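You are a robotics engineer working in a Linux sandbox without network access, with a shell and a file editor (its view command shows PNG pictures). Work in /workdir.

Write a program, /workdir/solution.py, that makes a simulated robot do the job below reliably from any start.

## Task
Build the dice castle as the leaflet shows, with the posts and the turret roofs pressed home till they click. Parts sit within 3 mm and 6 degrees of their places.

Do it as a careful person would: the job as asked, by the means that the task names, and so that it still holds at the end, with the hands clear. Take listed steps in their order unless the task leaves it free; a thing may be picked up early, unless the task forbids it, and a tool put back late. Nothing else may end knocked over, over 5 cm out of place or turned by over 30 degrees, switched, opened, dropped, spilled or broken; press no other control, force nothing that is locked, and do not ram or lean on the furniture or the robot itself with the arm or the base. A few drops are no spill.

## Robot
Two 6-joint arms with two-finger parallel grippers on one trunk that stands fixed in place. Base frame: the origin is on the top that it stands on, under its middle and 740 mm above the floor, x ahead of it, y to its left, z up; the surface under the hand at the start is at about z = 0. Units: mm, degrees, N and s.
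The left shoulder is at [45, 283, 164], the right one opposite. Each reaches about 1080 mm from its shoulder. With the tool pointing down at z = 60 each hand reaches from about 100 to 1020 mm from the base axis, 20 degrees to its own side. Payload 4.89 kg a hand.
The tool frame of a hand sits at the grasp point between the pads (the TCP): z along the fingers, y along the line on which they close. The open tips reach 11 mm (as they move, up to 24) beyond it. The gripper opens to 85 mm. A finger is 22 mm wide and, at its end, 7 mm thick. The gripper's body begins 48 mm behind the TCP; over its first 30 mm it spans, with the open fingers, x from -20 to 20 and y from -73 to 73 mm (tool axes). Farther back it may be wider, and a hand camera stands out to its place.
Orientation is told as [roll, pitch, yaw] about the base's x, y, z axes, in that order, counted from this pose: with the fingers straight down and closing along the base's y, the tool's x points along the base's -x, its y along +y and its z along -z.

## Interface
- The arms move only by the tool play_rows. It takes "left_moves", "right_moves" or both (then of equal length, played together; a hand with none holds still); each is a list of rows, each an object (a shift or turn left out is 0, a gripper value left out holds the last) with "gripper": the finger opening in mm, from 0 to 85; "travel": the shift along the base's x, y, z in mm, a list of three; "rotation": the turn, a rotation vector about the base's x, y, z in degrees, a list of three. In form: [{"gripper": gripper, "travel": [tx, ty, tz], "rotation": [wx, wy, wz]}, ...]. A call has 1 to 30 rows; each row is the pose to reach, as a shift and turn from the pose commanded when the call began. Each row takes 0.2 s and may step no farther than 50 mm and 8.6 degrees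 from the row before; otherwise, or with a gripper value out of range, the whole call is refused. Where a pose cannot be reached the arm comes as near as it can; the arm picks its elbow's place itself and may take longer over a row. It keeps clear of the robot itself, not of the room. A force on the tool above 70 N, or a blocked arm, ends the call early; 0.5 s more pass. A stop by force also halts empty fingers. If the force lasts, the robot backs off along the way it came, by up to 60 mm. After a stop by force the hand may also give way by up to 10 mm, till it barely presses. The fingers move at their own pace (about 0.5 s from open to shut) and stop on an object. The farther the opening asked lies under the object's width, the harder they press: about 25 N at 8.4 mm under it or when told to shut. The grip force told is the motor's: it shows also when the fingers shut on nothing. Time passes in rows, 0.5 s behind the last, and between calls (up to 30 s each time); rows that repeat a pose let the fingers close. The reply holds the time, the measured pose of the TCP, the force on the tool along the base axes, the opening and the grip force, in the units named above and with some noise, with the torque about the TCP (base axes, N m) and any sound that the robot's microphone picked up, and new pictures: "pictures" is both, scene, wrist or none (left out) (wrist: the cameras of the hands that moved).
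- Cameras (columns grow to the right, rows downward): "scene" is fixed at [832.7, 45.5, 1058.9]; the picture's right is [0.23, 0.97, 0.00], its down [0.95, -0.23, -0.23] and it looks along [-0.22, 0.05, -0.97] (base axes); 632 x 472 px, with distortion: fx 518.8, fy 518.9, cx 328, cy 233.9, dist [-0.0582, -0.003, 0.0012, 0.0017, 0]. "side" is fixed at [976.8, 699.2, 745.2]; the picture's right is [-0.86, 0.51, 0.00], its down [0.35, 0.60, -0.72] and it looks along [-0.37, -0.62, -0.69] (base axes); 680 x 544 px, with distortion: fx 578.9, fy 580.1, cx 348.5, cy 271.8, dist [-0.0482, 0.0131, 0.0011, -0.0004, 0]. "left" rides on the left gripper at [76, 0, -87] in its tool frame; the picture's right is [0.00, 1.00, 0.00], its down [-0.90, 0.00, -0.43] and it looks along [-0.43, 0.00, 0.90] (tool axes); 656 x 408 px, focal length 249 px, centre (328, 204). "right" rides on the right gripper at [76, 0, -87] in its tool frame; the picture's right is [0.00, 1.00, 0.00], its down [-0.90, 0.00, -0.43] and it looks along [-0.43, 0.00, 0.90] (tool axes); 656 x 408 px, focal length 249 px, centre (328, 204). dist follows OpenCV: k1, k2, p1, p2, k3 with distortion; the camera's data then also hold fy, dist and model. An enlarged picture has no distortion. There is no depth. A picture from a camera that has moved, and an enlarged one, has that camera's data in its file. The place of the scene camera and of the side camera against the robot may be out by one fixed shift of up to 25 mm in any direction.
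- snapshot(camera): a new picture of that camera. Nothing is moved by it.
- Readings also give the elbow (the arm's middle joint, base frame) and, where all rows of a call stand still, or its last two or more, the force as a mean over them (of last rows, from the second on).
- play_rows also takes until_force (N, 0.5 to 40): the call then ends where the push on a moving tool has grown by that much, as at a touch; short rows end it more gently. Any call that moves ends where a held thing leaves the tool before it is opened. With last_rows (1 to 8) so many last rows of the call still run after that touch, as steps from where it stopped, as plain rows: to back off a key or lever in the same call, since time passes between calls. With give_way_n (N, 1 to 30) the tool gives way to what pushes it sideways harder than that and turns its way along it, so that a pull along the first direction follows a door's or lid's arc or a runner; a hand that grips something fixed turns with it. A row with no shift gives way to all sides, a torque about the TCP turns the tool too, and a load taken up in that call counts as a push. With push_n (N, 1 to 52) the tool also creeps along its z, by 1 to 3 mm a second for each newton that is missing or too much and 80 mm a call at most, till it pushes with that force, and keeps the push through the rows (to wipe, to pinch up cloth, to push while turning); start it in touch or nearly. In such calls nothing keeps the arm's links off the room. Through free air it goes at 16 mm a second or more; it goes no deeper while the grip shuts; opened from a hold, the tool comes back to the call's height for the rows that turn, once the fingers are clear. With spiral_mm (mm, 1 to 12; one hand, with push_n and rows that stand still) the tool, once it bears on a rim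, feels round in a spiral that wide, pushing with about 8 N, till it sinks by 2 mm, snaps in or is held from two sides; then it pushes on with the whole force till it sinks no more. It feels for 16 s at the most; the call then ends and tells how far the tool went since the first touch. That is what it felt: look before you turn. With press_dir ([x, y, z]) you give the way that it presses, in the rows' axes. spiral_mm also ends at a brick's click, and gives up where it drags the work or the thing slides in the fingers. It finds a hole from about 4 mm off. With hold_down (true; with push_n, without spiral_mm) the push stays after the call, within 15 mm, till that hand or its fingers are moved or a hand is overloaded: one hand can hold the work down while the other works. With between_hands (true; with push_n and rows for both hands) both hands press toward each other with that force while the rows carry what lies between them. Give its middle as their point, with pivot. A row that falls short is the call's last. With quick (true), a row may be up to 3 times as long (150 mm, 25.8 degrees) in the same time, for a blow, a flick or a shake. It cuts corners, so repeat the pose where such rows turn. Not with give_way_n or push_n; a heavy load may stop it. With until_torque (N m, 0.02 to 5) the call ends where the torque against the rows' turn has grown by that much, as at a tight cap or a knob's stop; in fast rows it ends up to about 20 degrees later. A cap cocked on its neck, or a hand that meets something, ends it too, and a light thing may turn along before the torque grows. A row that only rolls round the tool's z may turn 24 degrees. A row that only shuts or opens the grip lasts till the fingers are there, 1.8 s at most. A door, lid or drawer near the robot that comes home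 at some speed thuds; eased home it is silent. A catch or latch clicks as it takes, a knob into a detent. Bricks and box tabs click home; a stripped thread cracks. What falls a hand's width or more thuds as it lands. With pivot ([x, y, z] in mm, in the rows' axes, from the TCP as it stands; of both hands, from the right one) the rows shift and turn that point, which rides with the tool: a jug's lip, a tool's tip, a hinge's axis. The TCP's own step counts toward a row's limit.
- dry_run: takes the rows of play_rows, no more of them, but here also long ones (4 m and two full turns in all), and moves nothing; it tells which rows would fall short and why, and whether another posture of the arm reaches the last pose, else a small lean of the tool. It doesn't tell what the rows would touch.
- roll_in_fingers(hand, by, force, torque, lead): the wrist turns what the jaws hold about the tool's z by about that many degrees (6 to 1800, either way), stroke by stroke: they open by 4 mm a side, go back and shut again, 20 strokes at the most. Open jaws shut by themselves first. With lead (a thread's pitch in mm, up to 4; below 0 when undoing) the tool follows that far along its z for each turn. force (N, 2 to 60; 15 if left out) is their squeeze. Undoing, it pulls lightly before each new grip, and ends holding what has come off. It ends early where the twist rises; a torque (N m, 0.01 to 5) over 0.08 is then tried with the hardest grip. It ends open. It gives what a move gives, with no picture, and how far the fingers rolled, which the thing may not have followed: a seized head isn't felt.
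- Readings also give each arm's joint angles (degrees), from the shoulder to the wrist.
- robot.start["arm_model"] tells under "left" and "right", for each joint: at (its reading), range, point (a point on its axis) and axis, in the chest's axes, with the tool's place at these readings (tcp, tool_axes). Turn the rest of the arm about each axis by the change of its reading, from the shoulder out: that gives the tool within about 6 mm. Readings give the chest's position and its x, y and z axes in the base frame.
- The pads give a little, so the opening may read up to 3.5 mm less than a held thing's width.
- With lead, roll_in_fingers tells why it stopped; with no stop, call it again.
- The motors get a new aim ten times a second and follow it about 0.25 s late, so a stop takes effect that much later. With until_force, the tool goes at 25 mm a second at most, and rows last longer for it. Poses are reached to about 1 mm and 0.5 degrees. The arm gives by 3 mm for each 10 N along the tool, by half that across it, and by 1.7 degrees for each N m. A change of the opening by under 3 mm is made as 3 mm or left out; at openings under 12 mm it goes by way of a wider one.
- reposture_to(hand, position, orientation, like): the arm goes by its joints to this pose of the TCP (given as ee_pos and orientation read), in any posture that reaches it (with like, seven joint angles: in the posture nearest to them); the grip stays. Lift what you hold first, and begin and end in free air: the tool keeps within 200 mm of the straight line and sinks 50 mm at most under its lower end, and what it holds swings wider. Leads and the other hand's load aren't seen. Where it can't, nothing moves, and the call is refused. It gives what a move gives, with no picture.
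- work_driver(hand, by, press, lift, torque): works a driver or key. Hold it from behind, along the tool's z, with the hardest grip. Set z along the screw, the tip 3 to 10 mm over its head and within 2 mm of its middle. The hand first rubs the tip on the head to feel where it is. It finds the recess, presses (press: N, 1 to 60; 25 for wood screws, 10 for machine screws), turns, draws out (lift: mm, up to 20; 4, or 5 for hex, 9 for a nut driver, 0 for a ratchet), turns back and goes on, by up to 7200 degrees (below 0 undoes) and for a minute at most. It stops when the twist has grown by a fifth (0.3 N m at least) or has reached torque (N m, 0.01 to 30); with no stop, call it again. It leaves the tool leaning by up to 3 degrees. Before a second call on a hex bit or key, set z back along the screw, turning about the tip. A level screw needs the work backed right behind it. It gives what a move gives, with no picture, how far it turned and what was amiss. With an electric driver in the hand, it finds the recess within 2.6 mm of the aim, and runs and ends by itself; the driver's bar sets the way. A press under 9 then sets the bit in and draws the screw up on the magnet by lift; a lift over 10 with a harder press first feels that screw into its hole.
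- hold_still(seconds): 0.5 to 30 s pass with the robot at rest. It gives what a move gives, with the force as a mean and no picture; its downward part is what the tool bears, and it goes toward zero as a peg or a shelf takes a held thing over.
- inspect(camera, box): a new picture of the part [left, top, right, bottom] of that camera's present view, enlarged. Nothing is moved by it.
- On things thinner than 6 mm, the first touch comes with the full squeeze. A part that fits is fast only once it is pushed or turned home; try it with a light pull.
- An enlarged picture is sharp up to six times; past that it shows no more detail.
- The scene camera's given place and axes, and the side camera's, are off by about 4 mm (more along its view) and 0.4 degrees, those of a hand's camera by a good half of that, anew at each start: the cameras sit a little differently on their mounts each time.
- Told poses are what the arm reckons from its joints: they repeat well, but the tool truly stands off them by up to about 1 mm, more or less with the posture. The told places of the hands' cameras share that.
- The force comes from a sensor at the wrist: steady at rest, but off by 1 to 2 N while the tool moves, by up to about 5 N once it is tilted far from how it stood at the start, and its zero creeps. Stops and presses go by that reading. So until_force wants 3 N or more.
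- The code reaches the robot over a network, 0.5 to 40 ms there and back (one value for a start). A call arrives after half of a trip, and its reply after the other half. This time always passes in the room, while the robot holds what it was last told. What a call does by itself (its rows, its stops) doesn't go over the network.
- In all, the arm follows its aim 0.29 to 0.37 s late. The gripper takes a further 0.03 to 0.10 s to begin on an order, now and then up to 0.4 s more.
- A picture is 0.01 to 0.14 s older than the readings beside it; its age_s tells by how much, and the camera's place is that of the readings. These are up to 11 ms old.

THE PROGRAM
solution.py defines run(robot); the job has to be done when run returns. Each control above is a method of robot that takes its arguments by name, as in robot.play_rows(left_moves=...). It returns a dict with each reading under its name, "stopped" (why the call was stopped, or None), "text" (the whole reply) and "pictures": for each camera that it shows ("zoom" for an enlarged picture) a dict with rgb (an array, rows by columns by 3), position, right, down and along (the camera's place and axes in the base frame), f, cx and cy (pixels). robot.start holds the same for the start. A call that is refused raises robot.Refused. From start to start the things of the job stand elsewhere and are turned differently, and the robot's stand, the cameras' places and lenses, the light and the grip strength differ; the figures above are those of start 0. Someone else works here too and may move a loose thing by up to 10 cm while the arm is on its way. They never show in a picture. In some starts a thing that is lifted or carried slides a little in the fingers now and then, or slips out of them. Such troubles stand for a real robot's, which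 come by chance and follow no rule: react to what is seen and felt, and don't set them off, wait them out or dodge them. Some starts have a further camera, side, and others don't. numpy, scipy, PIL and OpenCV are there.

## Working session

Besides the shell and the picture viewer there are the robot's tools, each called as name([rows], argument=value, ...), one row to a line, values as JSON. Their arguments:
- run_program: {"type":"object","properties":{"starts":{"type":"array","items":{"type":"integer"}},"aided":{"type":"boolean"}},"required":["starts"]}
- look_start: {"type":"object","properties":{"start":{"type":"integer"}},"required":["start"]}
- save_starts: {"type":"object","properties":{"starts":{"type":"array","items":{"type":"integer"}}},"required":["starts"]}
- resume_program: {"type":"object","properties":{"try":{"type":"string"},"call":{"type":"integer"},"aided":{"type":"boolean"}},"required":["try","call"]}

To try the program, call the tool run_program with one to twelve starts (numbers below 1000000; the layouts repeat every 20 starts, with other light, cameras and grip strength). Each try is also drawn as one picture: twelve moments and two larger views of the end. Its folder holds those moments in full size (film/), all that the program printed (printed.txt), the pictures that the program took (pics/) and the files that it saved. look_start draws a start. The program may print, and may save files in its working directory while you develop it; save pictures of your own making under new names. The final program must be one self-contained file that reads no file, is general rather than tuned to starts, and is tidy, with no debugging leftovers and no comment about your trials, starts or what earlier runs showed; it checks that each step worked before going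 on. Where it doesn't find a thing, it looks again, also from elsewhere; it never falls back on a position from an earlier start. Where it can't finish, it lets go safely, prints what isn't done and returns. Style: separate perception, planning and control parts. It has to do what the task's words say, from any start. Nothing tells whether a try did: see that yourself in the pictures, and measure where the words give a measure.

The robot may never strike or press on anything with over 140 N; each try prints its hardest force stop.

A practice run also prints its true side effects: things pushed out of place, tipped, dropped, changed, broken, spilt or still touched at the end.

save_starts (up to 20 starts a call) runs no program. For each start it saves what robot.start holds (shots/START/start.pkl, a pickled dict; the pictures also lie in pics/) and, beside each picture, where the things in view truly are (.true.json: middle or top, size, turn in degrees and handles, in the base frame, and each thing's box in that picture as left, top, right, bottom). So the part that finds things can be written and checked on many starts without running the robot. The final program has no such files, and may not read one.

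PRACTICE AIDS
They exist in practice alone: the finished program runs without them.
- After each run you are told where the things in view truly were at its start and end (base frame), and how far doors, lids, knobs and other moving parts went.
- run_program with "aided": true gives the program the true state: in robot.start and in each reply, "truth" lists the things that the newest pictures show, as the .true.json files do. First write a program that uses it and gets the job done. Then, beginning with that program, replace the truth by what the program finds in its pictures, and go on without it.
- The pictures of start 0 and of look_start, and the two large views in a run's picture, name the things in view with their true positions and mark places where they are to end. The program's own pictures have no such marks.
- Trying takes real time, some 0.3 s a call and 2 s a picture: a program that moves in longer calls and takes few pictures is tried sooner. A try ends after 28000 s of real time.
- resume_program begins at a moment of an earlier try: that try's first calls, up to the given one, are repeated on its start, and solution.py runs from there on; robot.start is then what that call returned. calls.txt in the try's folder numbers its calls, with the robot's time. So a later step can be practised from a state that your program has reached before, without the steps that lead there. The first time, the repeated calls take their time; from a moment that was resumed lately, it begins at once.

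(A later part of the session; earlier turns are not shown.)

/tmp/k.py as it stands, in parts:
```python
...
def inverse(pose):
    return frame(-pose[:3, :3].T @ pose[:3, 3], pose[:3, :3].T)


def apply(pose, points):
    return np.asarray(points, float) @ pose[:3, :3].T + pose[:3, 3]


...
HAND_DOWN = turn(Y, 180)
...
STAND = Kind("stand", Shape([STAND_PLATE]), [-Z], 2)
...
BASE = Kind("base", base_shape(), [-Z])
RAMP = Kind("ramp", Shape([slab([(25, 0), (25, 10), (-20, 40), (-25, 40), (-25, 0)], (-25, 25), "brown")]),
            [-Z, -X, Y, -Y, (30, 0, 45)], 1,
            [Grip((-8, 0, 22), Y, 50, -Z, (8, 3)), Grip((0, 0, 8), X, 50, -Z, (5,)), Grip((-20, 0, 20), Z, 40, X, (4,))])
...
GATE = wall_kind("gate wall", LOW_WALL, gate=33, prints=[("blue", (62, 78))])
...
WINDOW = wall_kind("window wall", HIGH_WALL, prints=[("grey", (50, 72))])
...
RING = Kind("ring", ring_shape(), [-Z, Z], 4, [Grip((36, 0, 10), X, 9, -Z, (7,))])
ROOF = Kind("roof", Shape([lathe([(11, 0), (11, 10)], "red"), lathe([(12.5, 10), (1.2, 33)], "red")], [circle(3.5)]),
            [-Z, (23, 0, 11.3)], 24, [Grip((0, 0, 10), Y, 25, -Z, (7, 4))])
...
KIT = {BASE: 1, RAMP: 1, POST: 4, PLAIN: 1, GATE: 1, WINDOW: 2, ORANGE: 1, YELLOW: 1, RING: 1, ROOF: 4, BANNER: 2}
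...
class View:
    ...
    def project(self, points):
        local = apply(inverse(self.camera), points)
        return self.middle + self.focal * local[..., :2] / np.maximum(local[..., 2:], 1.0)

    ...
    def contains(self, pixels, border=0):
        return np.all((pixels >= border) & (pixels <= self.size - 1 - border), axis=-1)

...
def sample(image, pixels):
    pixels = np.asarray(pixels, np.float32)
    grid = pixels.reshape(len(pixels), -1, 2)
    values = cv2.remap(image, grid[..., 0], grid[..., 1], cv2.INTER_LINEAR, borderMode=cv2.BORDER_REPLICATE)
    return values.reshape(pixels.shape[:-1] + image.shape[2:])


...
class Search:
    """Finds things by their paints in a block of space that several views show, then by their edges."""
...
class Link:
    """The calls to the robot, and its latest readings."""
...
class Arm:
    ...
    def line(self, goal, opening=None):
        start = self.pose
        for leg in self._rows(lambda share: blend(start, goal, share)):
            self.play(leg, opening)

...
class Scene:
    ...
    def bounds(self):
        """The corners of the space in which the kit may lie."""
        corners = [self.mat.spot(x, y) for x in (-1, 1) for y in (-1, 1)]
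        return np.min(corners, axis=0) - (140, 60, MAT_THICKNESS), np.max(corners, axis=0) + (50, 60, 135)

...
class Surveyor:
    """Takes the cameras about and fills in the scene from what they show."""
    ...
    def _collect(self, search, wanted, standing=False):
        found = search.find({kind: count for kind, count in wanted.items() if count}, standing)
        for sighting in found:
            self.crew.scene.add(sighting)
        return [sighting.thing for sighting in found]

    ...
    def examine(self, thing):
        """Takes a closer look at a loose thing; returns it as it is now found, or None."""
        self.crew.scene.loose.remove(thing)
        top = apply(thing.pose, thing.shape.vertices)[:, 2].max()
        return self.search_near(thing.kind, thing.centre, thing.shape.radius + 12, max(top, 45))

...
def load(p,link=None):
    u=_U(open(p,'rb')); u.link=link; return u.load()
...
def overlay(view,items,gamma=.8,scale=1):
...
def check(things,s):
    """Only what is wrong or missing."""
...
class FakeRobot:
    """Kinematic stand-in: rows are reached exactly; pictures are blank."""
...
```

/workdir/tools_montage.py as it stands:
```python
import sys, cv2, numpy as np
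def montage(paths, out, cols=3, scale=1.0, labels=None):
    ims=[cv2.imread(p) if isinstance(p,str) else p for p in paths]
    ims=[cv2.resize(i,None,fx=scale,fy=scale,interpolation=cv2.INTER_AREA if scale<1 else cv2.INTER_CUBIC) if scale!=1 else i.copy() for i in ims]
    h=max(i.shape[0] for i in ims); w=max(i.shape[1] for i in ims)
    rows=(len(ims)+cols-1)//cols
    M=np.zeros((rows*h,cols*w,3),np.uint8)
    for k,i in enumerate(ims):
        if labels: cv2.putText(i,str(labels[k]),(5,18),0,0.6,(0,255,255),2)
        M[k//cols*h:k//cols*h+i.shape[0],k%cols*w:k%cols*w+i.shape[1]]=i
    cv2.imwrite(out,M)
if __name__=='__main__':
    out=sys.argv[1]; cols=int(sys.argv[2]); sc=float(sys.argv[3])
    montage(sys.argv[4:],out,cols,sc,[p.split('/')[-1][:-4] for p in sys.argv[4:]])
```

run_program(starts=[2,4,6,7,9,16,19,31], aided=true)

```text
start 2: the program ran to its end; ended at 205 s after 73 calls; force stops 0; side effects: none; picture: runs/009_start2/film.png
truly, at the start (base frame, mm): dice ramp middle [662.0, -237.0, 26.0], turned -80.0 degrees; battlement ring middle [587.0, -93.0, 19.0], turned -93.0 degrees; gate wall middle [501.0, 175.0, 56.0], turned 90.0 degrees; plain wall middle [501.0, 275.0, 56.0], turned 90.0 degrees; window wall middle [529.0, 359.0, 62.0], turned 180.0 degrees; window wall middle [530.0, 419.0, 62.0], turned -180.0 degrees; orange baffle middle [599.0, 362.0, 27.0], turned -86.0 degrees; yellow baffle middle [631.0, 285.0, 58.0], turned 90.0 degrees; banner middle [730.0, 185.0, 44.0], turned 90.0 degrees; banner middle [730.0, 285.0, 44.0], turned 90.0 degrees; corner post middle [500.0, -95.0, 71.0], turned 90.0 degrees; corner post middle [500.0, -160.0, 71.0], turned 90.0 degrees; corner post middle [500.0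, -225.0, 71.0], turned 90.0 degrees; corner post middle [500.0, -290.0, 71.0], turned 90.0 degrees; turret roof middle [740.0, -58.0, 14.0], turned -95.0 degrees; turret roof middle [715.0, -168.0, 14.0], turned -146.0 degrees
truly, at the end (base frame, mm): dice ramp middle [662.0, -237.0, 26.0], turned -80.0 degrees; battlement ring middle [587.0, -93.0, 19.0], turned -93.0 degrees; gate wall middle [501.0, 175.0, 56.0], turned 90.0 degrees; plain wall middle [501.0, 275.0, 56.0], turned 90.0 degrees; window wall middle [529.0, 359.0, 62.0], turned 180.0 degrees; window wall middle [530.0, 419.0, 62.0], turned -180.0 degrees; orange baffle middle [599.0, 362.0, 27.0], turned -86.0 degrees; yellow baffle middle [631.0, 285.0, 58.0], turned 90.0 degrees; banner middle [730.0, 185.0, 44.0], turned 90.0 degrees; banner middle [730.0, 285.0, 44.0], turned 90.0 degrees; corner post middle [500.0, -95.0, 71.0], turned 90.0 degrees; corner post middle [500.0, -160.0, 71.0], turned 90.0 degrees; corner post middle [500.0, -225.0, 71.0], turned 90.0 degrees; corner post middle [500.0, -290.0, 71.0], turned 90.0 degrees; turret roof middle [740.0, -58.0, 14.0], turned -95.0 degrees; turret roof middle [715.0, -168.0, 14.0], turned -146.0 degrees
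[3, 3, 3, 3, 3, 3] 17 loose 205 s

start 4: the program ran to its end; ended at 220 s after 78 calls; force stops 0; side effects: none; picture: runs/009_start4/film.png
truly, at the start (base frame, mm): dice ramp middle [746.0, -161.0, 26.0], turned -53.0 degrees; battlement ring middle [394.0, -247.0, 13.0], turned -4.0 degrees; gate wall middle [501.0, 175.0, 56.0], turned 90.0 degrees; plain wall middle [501.0, 275.0, 56.0], turned 90.0 degrees; window wall middle [530.0, 359.0, 62.0], turned -180.0 degrees; window wall middle [530.0, 419.0, 62.0], turned -180.0 degrees; orange baffle middle [620.0, 465.0, 20.0], turned -1.0 degrees; yellow baffle middle [631.0, 285.0, 58.0], turned 90.0 degrees; banner middle [730.0, 185.0, 44.0], turned 90.0 degrees; banner middle [730.0, 285.0, 44.0], turned 90.0 degrees; corner post middle [500.0, -95.0, 71.0], turned 90.0 degrees; corner post middle [500.0, -160.0, 71.0], turned 90.0 degrees; corner post middle [500.0, -225.0, 71.0], turned 90.0 degrees; corner post middle [500.0, -290.0, 71.0], turned 90.0 degrees; turret roof middle [443.0, -134.0, 11.0], turned 114.0 degrees; turret roof middle [492.0, -57.0, 14.0], turned -142.0 degrees
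truly, at the end (base frame, mm): dice ramp middle [746.0, -161.0, 26.0], turned -53.0 degrees; battlement ring middle [394.0, -247.0, 13.0], turned -4.0 degrees; gate wall middle [501.0, 175.0, 56.0], turned 90.0 degrees; plain wall middle [501.0, 275.0, 56.0], turned 90.0 degrees; window wall middle [530.0, 359.0, 62.0], turned -180.0 degrees; window wall middle [530.0, 419.0, 62.0], turned -180.0 degrees; orange baffle middle [620.0, 465.0, 20.0], turned -1.0 degrees; yellow baffle middle [631.0, 285.0, 58.0], turned 90.0 degrees; banner middle [730.0, 185.0, 44.0], turned 90.0 degrees; banner middle [730.0, 285.0, 44.0], turned 90.0 degrees; corner post middle [500.0, -95.0, 71.0], turned 90.0 degrees; corner post middle [500.0, -160.0, 71.0], turned 90.0 degrees; corner post middle [500.0, -225.0, 71.0], turned 90.0 degrees; corner post middle [500.0, -290.0, 71.0], turned 90.0 degrees; turret roof middle [443.0, -134.0, 11.0], turned 114.0 degrees; turret roof middle [492.0, -57.0, 14.0], turned -142.0 degrees
[3, 3, 3, 3, 3, 3, 3] 18 loose 220 s

start 6: the program ran to its end; ended at 243 s after 80 calls; force stops 0; side effects: none; picture: runs/009_start6/film.png
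truly, at the start (base frame, mm): dice ramp middle [622.0, -251.0, 26.0], turned 157.0 degrees; battlement ring middle [681.0, -110.0, 19.0], turned -177.0 degrees; gate wall middle [501.0, 175.0, 56.0], turned 90.0 degrees; plain wall middle [501.0, 275.0, 56.0], turned 90.0 degrees; window wall middle [530.0, 359.0, 62.0], turned -180.0 degrees; window wall middle [530.0, 419.0, 62.0], turned -180.0 degrees; orange baffle middle [634.0, 175.0, 46.0], turned 90.0 degrees; yellow baffle middle [631.0, 285.0, 58.0], turned 90.0 degrees; banner middle [730.0, 185.0, 44.0], turned 90.0 degrees; banner middle [730.0, 285.0, 44.0], turned 90.0 degrees; corner post middle [500.0, -95.0, 71.0], turned 90.0 degrees; corner post middle [500.0, -160.0, 71.0], turned 90.0 degrees; corner post middle [500.0, -225.0, 71.0], turned 90.0 degrees; corner post middle [500.0, -290.0, 71.0], turned 90.0 degrees; turret roof middle [437.0, -195.0, 8.0], turned 11.0 degrees; turret roof middle [533.0, -231.0, 14.0], turned -108.0 degrees
truly, at the end (base frame, mm): dice ramp middle [622.0, -251.0, 26.0], turned 157.0 degrees; battlement ring middle [681.0, -110.0, 19.0], turned -177.0 degrees; gate wall middle [501.0, 175.0, 56.0], turned 90.0 degrees; plain wall middle [501.0, 275.0, 56.0], turned 90.0 degrees; window wall middle [530.0, 359.0, 62.0], turned -180.0 degrees; window wall middle [530.0, 419.0, 62.0], turned -180.0 degrees; orange baffle middle [634.0, 175.0, 46.0], turned 90.0 degrees; yellow baffle middle [631.0, 285.0, 58.0], turned 90.0 degrees; banner middle [730.0, 185.0, 44.0], turned 90.0 degrees; banner middle [730.0, 285.0, 44.0], turned 90.0 degrees; corner post middle [500.0, -95.0, 71.0], turned 90.0 degrees; corner post middle [500.0, -160.0, 71.0], turned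 90.0 degrees; corner post middle [500.0, -225.0, 71.0], turned 90.0 degrees; corner post middle [500.0, -290.0, 71.0], turned 90.0 degrees; turret roof middle [437.0, -195.0, 8.0], turned 11.0 degrees; turret roof middle [533.0, -231.0, 14.0], turned -108.0 degrees
[3, 3, 3, 3, 3, 3, 3] 18 loose 242 s

start 7: the program ran to its end; ended at 249 s after 82 calls; force stops 0; side effects: none; picture: runs/009_start7/film.png
truly, at the start (base frame, mm): dice ramp middle [615.0, -215.0, 26.0], turned 90.0 degrees; battlement ring middle [592.0, -81.0, 19.0], turned -152.0 degrees; gate wall middle [501.0, 225.0, 56.0], turned 90.0 degrees; plain wall middle [501.0, 325.0, 56.0], turned 90.0 degrees; window wall middle [530.0, 409.0, 62.0], turned -180.0 degrees; window wall middle [530.0, 469.0, 62.0], turned -180.0 degrees; orange baffle middle [701.0, 409.0, 24.0], turned -25.0 degrees; yellow baffle middle [631.0, 335.0, 58.0], turned 90.0 degrees; banner middle [730.0, 235.0, 44.0], turned 90.0 degrees; banner middle [730.0, 335.0, 44.0], turned 90.0 degrees; corner post middle [500.0, -45.0, 71.0], turned 90.0 degrees; corner post middle [500.0, -110.0, 71.0], turned 90.0 degrees; corner post middle [500.0, -175.0, 71.0], turned 90.0 degrees; corner post middle [500.0, -240.0, 71.0], turned 90.0 degrees; turret roof middle [683.0, -196.0, 14.0], turned 2.0 degrees; turret roof middle [738.0, -180.0, 14.0], turned 69.0 degrees
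truly, at the end (base frame, mm): dice ramp middle [615.0, -215.0, 26.0], turned 90.0 degrees; battlement ring middle [592.0, -81.0, 19.0], turned -152.0 degrees; gate wall middle [501.0, 225.0, 56.0], turned 90.0 degrees; plain wall middle [501.0, 325.0, 56.0], turned 90.0 degrees; window wall middle [530.0, 409.0, 62.0], turned -180.0 degrees; window wall middle [530.0, 469.0, 62.0], turned -180.0 degrees; orange baffle middle [701.0, 409.0, 24.0], turned -25.0 degrees; yellow baffle middle [631.0, 335.0, 58.0], turned 90.0 degrees; banner middle [730.0, 235.0, 44.0], turned 90.0 degrees; banner middle [730.0, 335.0, 44.0], turned 90.0 degrees; corner post middle [500.0, -45.0, 71.0], turned 90.0 degrees; corner post middle [500.0, -110.0, 71.0], turned 90.0 degrees; corner post middle [500.0, -175.0, 71.0], turned 90.0 degrees; corner post middle [500.0, -240.0, 71.0], turned 90.0 degrees; turret roof middle [683.0, -196.0, 14.0], turned 2.0 degrees; turret roof middle [738.0, -180.0, 14.0], turned 69.0 degrees
[3, 3, 3, 3, 3, 3, 3] 18 loose 249 s

start 9: the program ran to its end; ended at 245 s after 83 calls; force stops 0; side effects: none; picture: runs/009_start9/film.png
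truly, at the start (base frame, mm): dice ramp middle [583.0, -174.0, 26.0], turned -50.0 degrees; battlement ring middle [588.0, -28.0, 19.0], turned 121.0 degrees; gate wall middle [501.0, 275.0, 56.0], turned 90.0 degrees; plain wall middle [501.0, 375.0, 56.0], turned 90.0 degrees; window wall middle [530.0, 459.0, 62.0], turned -180.0 degrees; window wall middle [530.0, 519.0, 62.0], turned -180.0 degrees; orange baffle middle [651.0, 512.0, 24.0], turned 86.0 degrees; yellow baffle middle [631.0, 385.0, 58.0], turned 90.0 degrees; banner middle [730.0, 285.0, 44.0], turned 90.0 degrees; banner middle [730.0, 385.0, 44.0], turned 90.0 degrees; corner post middle [500.0, 5.0, 71.0], turned 90.0 degrees; corner post middle [500.0, -60.0, 71.0], turned 90.0 degrees; corner post middle [500.0, -125.0, 71.0], turned 90.0 degrees; corner post middle [500.0, -190.0, 71.0], turned 90.0 degrees; turret roof middle [716.0, -51.0, 14.0], turned -24.0 degrees; turret roof middle [690.0, -173.0, 14.0], turned -77.0 degrees
truly, at the end (base frame, mm): dice ramp middle [583.0, -174.0, 26.0], turned -50.0 degrees; battlement ring middle [588.0, -28.0, 19.0], turned 121.0 degrees; gate wall middle [501.0, 275.0, 56.0], turned 90.0 degrees; plain wall middle [501.0, 375.0, 56.0], turned 90.0 degrees; window wall middle [530.0, 459.0, 62.0], turned -180.0 degrees; window wall middle [530.0, 519.0, 62.0], turned -180.0 degrees; orange baffle middle [651.0, 512.0, 24.0], turned 86.0 degrees; yellow baffle middle [631.0, 385.0, 58.0], turned 90.0 degrees; banner middle [730.0, 285.0, 44.0], turned 90.0 degrees; banner middle [730.0, 385.0, 44.0], turned 90.0 degrees; corner post middle [500.0, 5.0, 71.0], turned 90.0 degrees; corner post middle [500.0, -60.0, 71.0], turned 90.0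 degrees; corner post middle [500.0, -125.0, 71.0], turned 90.0 degrees; corner post middle [500.0, -190.0, 71.0], turned 90.0 degrees; turret roof middle [716.0, -51.0, 14.0], turned -24.0 degrees; turret roof middle [690.0, -173.0, 14.0], turned -77.0 degrees
[3, 3, 2, 3, 3, 3, 3] 18 loose 245 s

start 16: the program ran to its end; ended at 207 s after 77 calls; force stops 0; side effects: none; picture: runs/009_start16/film.png
truly, at the start (base frame, mm): dice ramp middle [460.0, -37.0, 26.0], turned 66.0 degrees; battlement ring middle [627.0, -180.0, 19.0], turned 71.0 degrees; gate wall middle [501.0, 175.0, 56.0], turned 90.0 degrees; plain wall middle [501.0, 275.0, 56.0], turned 90.0 degrees; window wall middle [530.0, 359.0, 62.0], turned -180.0 degrees; window wall middle [530.0, 419.0, 62.0], turned -180.0 degrees; orange baffle middle [634.0, 175.0, 46.0], turned 90.0 degrees; yellow baffle middle [631.0, 285.0, 58.0], turned 90.0 degrees; banner middle [730.0, 185.0, 44.0], turned 90.0 degrees; banner middle [730.0, 285.0, 44.0], turned 90.0 degrees; corner post middle [500.0, -95.0, 71.0], turned 90.0 degrees; corner post middle [500.0, -160.0, 71.0], turned 90.0 degrees; corner post middle [500.0, -225.0, 71.0], turned 90.0 degrees; corner post middle [500.0, -290.0, 71.0], turned 90.0 degrees; turret roof middle [423.0, -136.0, 8.0], turned 15.0 degrees; turret roof middle [525.0, -58.0, 14.0], turned 167.0 degrees
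truly, at the end (base frame, mm): dice ramp middle [460.0, -37.0, 26.0], turned 66.0 degrees; battlement ring middle [627.0, -180.0, 19.0], turned 71.0 degrees; gate wall middle [501.0, 175.0, 56.0], turned 90.0 degrees; plain wall middle [501.0, 275.0, 56.0], turned 90.0 degrees; window wall middle [530.0, 359.0, 62.0], turned -180.0 degrees; window wall middle [530.0, 419.0, 62.0], turned -180.0 degrees; orange baffle middle [634.0, 175.0, 46.0], turned 90.0 degrees; yellow baffle middle [631.0, 285.0, 58.0], turned 90.0 degrees; banner middle [730.0, 185.0, 44.0], turned 90.0 degrees; banner middle [730.0, 285.0, 44.0], turned 90.0 degrees; corner post middle [500.0, -95.0, 71.0], turned 90.0 degrees; corner post middle [500.0, -160.0, 71.0], turned 90.0 degrees; corner post middle [500.0, -225.0, 71.0], turned 90.0 degrees; corner post middle [500.0, -290.0, 71.0], turned 90.0 degrees; turret roof middle [423.0, -136.0, 8.0], turned 15.0 degrees; turret roof middle [525.0, -58.0, 14.0], turned 167.0 degrees
[3, 3, 3, 3, 3, 3] 18 loose 207 s

start 19: the program did not end by itself; ended at 87 s after 32 calls; force stops 0; side effects: none; picture: runs/009_start19/film.png
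truly, at the start (base frame, mm): dice ramp middle [595.0, -181.0, 26.0], turned 57.0 degrees; battlement ring middle [594.0, -67.0, 19.0], turned 0.0 degrees; gate wall middle [501.0, 275.0, 56.0], turned 90.0 degrees; plain wall middle [501.0, 375.0, 56.0], turned 90.0 degrees; window wall middle [530.0, 459.0, 62.0], turned -180.0 degrees; window wall middle [530.0, 519.0, 62.0], turned -180.0 degrees; orange baffle middle [634.0, 275.0, 46.0], turned 90.0 degrees; yellow baffle middle [631.0, 385.0, 58.0], turned 90.0 degrees; banner middle [730.0, 285.0, 44.0], turned 90.0 degrees; banner middle [730.0, 385.0, 44.0], turned 90.0 degrees; corner post middle [500.0, 5.0, 71.0], turned 90.0 degrees; corner post middle [500.0, -60.0, 71.0], turned 90.0 degrees; corner post middle [500.0, -125.0, 71.0], turned 90.0 degrees; corner post middle [500.0, -190.0, 71.0], turned 90.0 degrees; turret roof middle [671.0, -158.0, 14.0], turned 62.0 degrees; turret roof middle [444.0, -102.0, 8.0], turned 52.0 degrees
truly, at the end (base frame, mm): dice ramp middle [595.0, -181.0, 26.0], turned 57.0 degrees; battlement ring middle [594.0, -67.0, 19.0], turned 0.0 degrees; gate wall middle [501.0, 275.0, 56.0], turned 90.0 degrees; plain wall middle [501.0, 375.0, 56.0], turned 90.0 degrees; window wall middle [530.0, 459.0, 62.0], turned -180.0 degrees; window wall middle [530.0, 519.0, 62.0], turned -180.0 degrees; orange baffle middle [634.0, 275.0, 46.0], turned 90.0 degrees; yellow baffle middle [631.0, 385.0, 58.0], turned 90.0 degrees; banner middle [730.0, 285.0, 44.0], turned 90.0 degrees; banner middle [730.0, 385.0, 44.0], turned 90.0 degrees; corner post middle [500.0, 5.0, 71.0], turned 90.0 degrees; corner post middle [500.0, -60.0, 71.0], turned 90.0 degrees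; corner post middle [500.0, -125.0, 71.0], turned 90.0 degrees; corner post middle [500.0, -190.0, 71.0], turned 90.0 degrees; turret roof middle [671.0, -158.0, 14.0], turned 62.0 degrees; turret roof middle [444.0, -102.0, 8.0], turned 52.0 degrees

start 31: the program ran to its end; ended at 253 s after 79 calls; force stops 0; side effects: none; picture: runs/009_start31/film.png
truly, at the start (base frame, mm): dice ramp middle [397.0, -250.0, 20.0], turned 152.0 degrees; battlement ring middle [626.0, -164.0, 19.0], turned -149.0 degrees; gate wall middle [501.0, 175.0, 56.0], turned 90.0 degrees; plain wall middle [501.0, 275.0, 56.0], turned 90.0 degrees; window wall middle [530.0, 359.0, 62.0], turned -180.0 degrees; window wall middle [530.0, 419.0, 62.0], turned -180.0 degrees; orange baffle middle [674.0, 414.0, 24.0], turned 92.0 degrees; yellow baffle middle [631.0, 285.0, 58.0], turned 90.0 degrees; banner middle [730.0, 185.0, 44.0], turned 90.0 degrees; banner middle [730.0, 285.0, 44.0], turned 90.0 degrees; corner post middle [500.0, -95.0, 71.0], turned 90.0 degrees; corner post middle [500.0, -160.0, 71.0], turned 90.0 degrees; corner post middle [500.0, -225.0, 71.0], turned 90.0 degrees; corner post middle [500.0, -290.0, 71.0], turned 90.0 degrees; turret roof middle [468.0, -49.0, 14.0], turned 139.0 degrees; turret roof middle [419.0, -126.0, 8.0], turned 21.0 degrees
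truly, at the end (base frame, mm): dice ramp middle [397.0, -250.0, 20.0], turned 152.0 degrees; battlement ring middle [626.0, -164.0, 19.0], turned -149.0 degrees; gate wall middle [501.0, 175.0, 56.0], turned 90.0 degrees; plain wall middle [501.0, 275.0, 56.0], turned 90.0 degrees; window wall middle [530.0, 359.0, 62.0], turned -180.0 degrees; window wall middle [530.0, 419.0, 62.0], turned -180.0 degrees; orange baffle middle [674.0, 414.0, 24.0], turned 92.0 degrees; yellow baffle middle [631.0, 285.0, 58.0], turned 90.0 degrees; banner middle [730.0, 185.0, 44.0], turned 90.0 degrees; banner middle [730.0, 285.0, 44.0], turned 90.0 degrees; corner post middle [500.0, -95.0, 71.0], turned 90.0 degrees; corner post middle [500.0, -160.0, 71.0], turned 90.0 degrees; corner post middle [500.0, -225.0, 71.0], turned 90.0 degrees; corner post middle [500.0, -290.0, 71.0], turned 90.0 degrees; turret roof middle [468.0, -49.0, 14.0], turned 139.0 degrees; turret roof middle [419.0, -126.0, 8.0], turned 21.0 degrees
[3, 2, 3, 3, 3, 3, 3] 17 loose 252 s
```

```bash
cd /workdir; tail -5 runs/009_start19/printed.txt; ls runs/009_start19; tail -3 runs/009_start19/calls.txt; free -m; cat > /tmp/t6.py <<'EOF'
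exec(open('/tmp/k.py').read())
ims=[]
for s in (2,4,6,7,9,16,19,31):
    try: crew,V=load(f'runs/009_start{s}/survey.pkl')
    except Exception as e: print(s,e); continue
    print(len(crew.scene.holders),end=' ');check(crew.scene.loose,s)
    if s==19: continue
    crew,E=load(f'runs/009_start{s}/examine.pkl'); print('   ->',end=' '); check(crew.scene.loose,s)
    print('      ',[(t.kind.name[:4],None if n is None else round(float(np.linalg.norm(t.centre-n.centre)),1)) for t,n,_ in E])
    for t,n,W in E:
        if t.kind is RAMP and s in (2,6,16,31): ims+=[overlay(v,[n or t]) for v in W]
montage(ims,'m1.png',3,.7)
EOF
python3 /tmp/t6.py
```

```text
calls.txt
film
film.png
log.txt
pics
printed.txt
raw.pkl
solution.py
survey.pkl
30 65.3 s play_rows
31 65.4 s inspect
32 87.3 s play_rows
               total        used        free      shared  buff/cache   available
Mem:            3984         353        3430          13         421        3630
Swap:              0           0           0
12 2 17 med 1.5 ramp e[ 0 -1  4] t77/0 | plain wall e[ 29 144   9] t1/2 | window wall e[  0 -61   0] t1/1 | MISSING orange baffle | orange baffle x0
   -> 2 17 med 1.5 plain wall e[ 29 144   9] t1/2 | window wall e[  0 -61   0] t1/1 | MISSING orange baffle | orange baffle x0
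       [('ring', 0.8), ('ramp', 3.7), ('roof', 0.4), ('roof', 0.8), ('roof', 1.3), ('roof', 1.0)]
12 4 18 med 1.4 
   -> 4 18 med 1.4 
       [('ramp', 0.7), ('roof', 1.1), ('oran', 1.1), ('roof', None), ('ring', None), ('roof', 0.9), ('roof', 1.1)]
11 6 18 med 1.5 ramp e[ -3  -6 -14] t148/0 | window wall e[ 2  7 -2] t1/1 | orange baffle e[ 167 -592   -9] t176/1 | post e[-1  1 -4] t1/0
   -> 6 18 med 1.2 ramp e[ -3  -6 -11] t147/0 | window wall e[ 2  7 -2] t1/1 | orange baffle e[ 167 -592   -9] t176/1 | post e[-1  1 -4] t1/0
       [('ring', 1.2), ('ramp', 2.4), ('roof', 1.6), ('roof', 1.5), ('roof', 1.1), ('roof', 0.8), ('oran', None)]
12 7 18 med 0.8 
   -> 7 18 med 0.8 
       [('ring', 0.6), ('roof', 0.7), ('oran', 1.2), ('ramp', None), ('roof', 0.6), ('roof', 0.5), ('roof', 0.5)]
12 9 18 med 1.3 post e[ 0  1 -5] t0/0 | post e[ 0  0 -4] t0/0
   -> 9 18 med 1.3 post e[ 0  1 -5] t0/0 | post e[ 0  0 -4] t0/0
       [('ring', 0.7), ('ramp', 1.0), ('oran', 0.9), ('roof', 2.0), ('roof', 1.9), ('roof', 2.0), ('roof', 3.6)]
12 16 18 med 0.9 ramp e[0 0 2] t70/0 | post e[ 0  0 -5] t0/0 | post e[ 0  0 -4] t1/0
   -> 16 18 med 0.9 ramp e[0 0 2] t70/0 | post e[ 0  0 -5] t0/0 | post e[ 0  0 -4] t1/0
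       [('ring', 0.6), ('ramp', None), ('roof', 0.9), ('roof', 0.5), ('roof', 0.7), ('roof', 0.5)]
12 19 18 med 0.8 
11 31 17 med 1.5 ramp e[ -3  -5 -13] t147/0 | gate wall e[ 28 244   6] t0/2 | window wall e[  0 -61   0] t1/1 | post e[-1  0 -4] t1/0 | window wall x1
   -> 31 17 med 1.7 ramp e[ -4  -6 -13] t148/0 | gate wall e[ 28 244   6] t0/2 | window wall e[  0 -61   0] t1/1 | post e[-1  0 -4] t1/0 | window wall x1
       [('ring', 0.9), ('oran', 0.9), ('roof', 0.7), ('ramp', 1.0), ('roof', 0.8), ('roof', 0.2), ('roof', 0.5)]
```

View /workdir/m1.png

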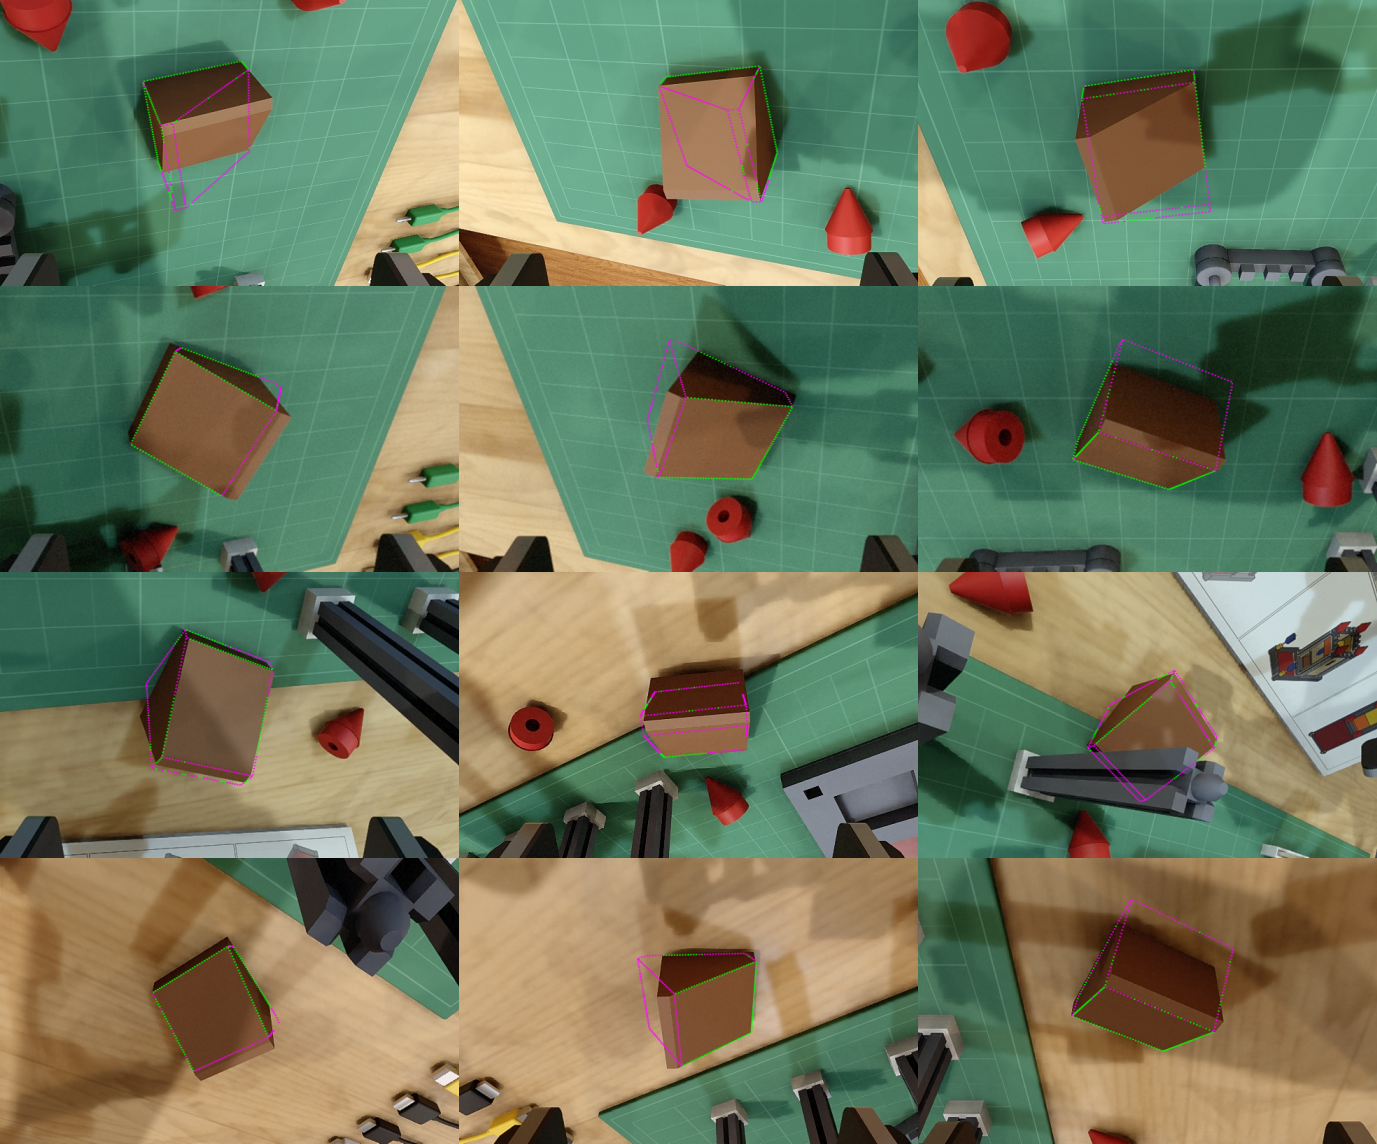

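```bash
cd /workdir; cat > /tmp/t7.py <<'EOF'
exec(open('/tmp/k.py').read())
import resource, faulthandler; faulthandler.dump_traceback_later(100,exit=True)
mem=lambda: resource.getrusage(resource.RUSAGE_SELF).ru_maxrss//1024
print('mem',mem())
r=FakeRobot(19); link=Link(r)
crew,V=load('runs/009_start19/survey.pkl',link); sc=crew.scene
for h in('left','right'):
    T=[v.tool for v in V if v.side==h][-1]; r.st[h+'_ee_pos']=T[:3,3]; r.st[h+'_orientation']=Rotation.from_matrix((T@HAND_DOWN)[:3,:3]).as_euler('xyz',degrees=True)
link.readings=r.st
Surveyor(crew)._collect(Search(V,sc.mat,*sc.bounds(),sc.castle),{**KIT,BASE:0,STAND:2},True); print('mem',mem())
t=[t for t in sc.loose if t.kind in (RAMP,RING,ROOF)][0]; t0=time.time()
try: Surveyor(crew).examine(t)
finally: print(t.kind.name,time.time()-t0,r.n,'mem',mem())
EOF
python3 /tmp/t7.py; ls -la --time-style=full-iso runs/009_start19 runs/009_start31 | cut -c30-120; cat /sys/fs/cgroup/memory.max /sys/fs/cgroup/memory.events 2>/dev/null
```

```text
mem 246
mem 532
ring 0.9696335792541504 6 mem 532


 4096 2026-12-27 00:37:59.625081672 +0000 .
 4096 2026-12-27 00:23:35.317045217 +0000 ..
  601 1970-01-01 00:00:00.000000000 +0000 calls.txt
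 4096 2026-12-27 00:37:59.201081654 +0000 film
68841 1970-01-01 00:00:00.000000000 +0000 film.png
    0 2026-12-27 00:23:13.177044283 +0000 log.txt
 4096 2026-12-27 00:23:49.509703141 +0000 pics
    0 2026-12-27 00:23:12.161602057 +0000 printed.txt
27154 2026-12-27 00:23:49.637045821 +0000 raw.pkl
91614 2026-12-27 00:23:11.880816026 +0000 solution.py
27748 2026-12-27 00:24:36.749047808 +0000 survey.pkl



 4096 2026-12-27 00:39:36.581085762 +0000 .
 4096 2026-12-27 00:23:35.317045217 +0000 ..
 1546 1970-01-01 00:00:00.000000000 +0000 calls.txt
69257 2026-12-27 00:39:27.713085387 +0000 examine.pkl
 4096 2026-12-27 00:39:36.565085761 +0000 film
96137 1970-01-01 00:00:00.000000000 +0000 film.png
    0 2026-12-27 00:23:03.677043882 +0000 log.txt
 4096 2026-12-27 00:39:27.277085369 +0000 pics
   37 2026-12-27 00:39:27.713085387 +0000 printed.txt
27154 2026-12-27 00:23:41.857045493 +0000 raw.pkl
91614 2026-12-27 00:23:02.150576537 +0000 solution.py
27660 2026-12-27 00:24:26.825047390 +0000 survey.pkl
```

```bash
cd /workdir; cat > /tmp/t8.py <<'EOF'
exec(open('/tmp/k.py').read())
ims=[]
for s,run in ((7,'009'),(0,'008')):
  crew,V=load(f'runs/{run}_start{s}/survey.pkl'); sc=crew.scene
  for k in (GATE,WINDOW):
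    t=[t for t in sc.loose if t.kind is k][0]
    sco=lambda v:-abs(apply(inverse(t.pose),v.camera[:3,3])[0])/np.linalg.norm(v.camera[:3,3]-t.centre)**2*v.contains(v.project(t.centre),30)
    for v in sorted(V,key=sco)[:2]:
        sg=np.sign(apply(inverse(t.pose),v.camera[:3,3])[0])
        yy,zz=np.meshgrid(np.arange(-40,40,.25),np.arange(120,-5,-.25))
        im=sample(v.rgb,v.project(apply(t.pose,np.dstack([0*yy+1.5*sg,yy,zz]))))[...,::-1].copy()
        for z in range(0,120,10): cv2.line(im,(0,int((120-z)*4)),(25,int((120-z)*4)),(0,255,255),1); cv2.putText(im,str(z),(0,int((120-z)*4)-2),0,.4,(0,255,255),1)
        for y in range(-30,40,10): cv2.line(im,((y+40)*4,0),((y+40)*4,15),(0,255,255),1)
        ims.append(im)
montage(ims,'m1.png',4,1)
EOF
python3 /tmp/t8.py
```

```text
(no output)
```

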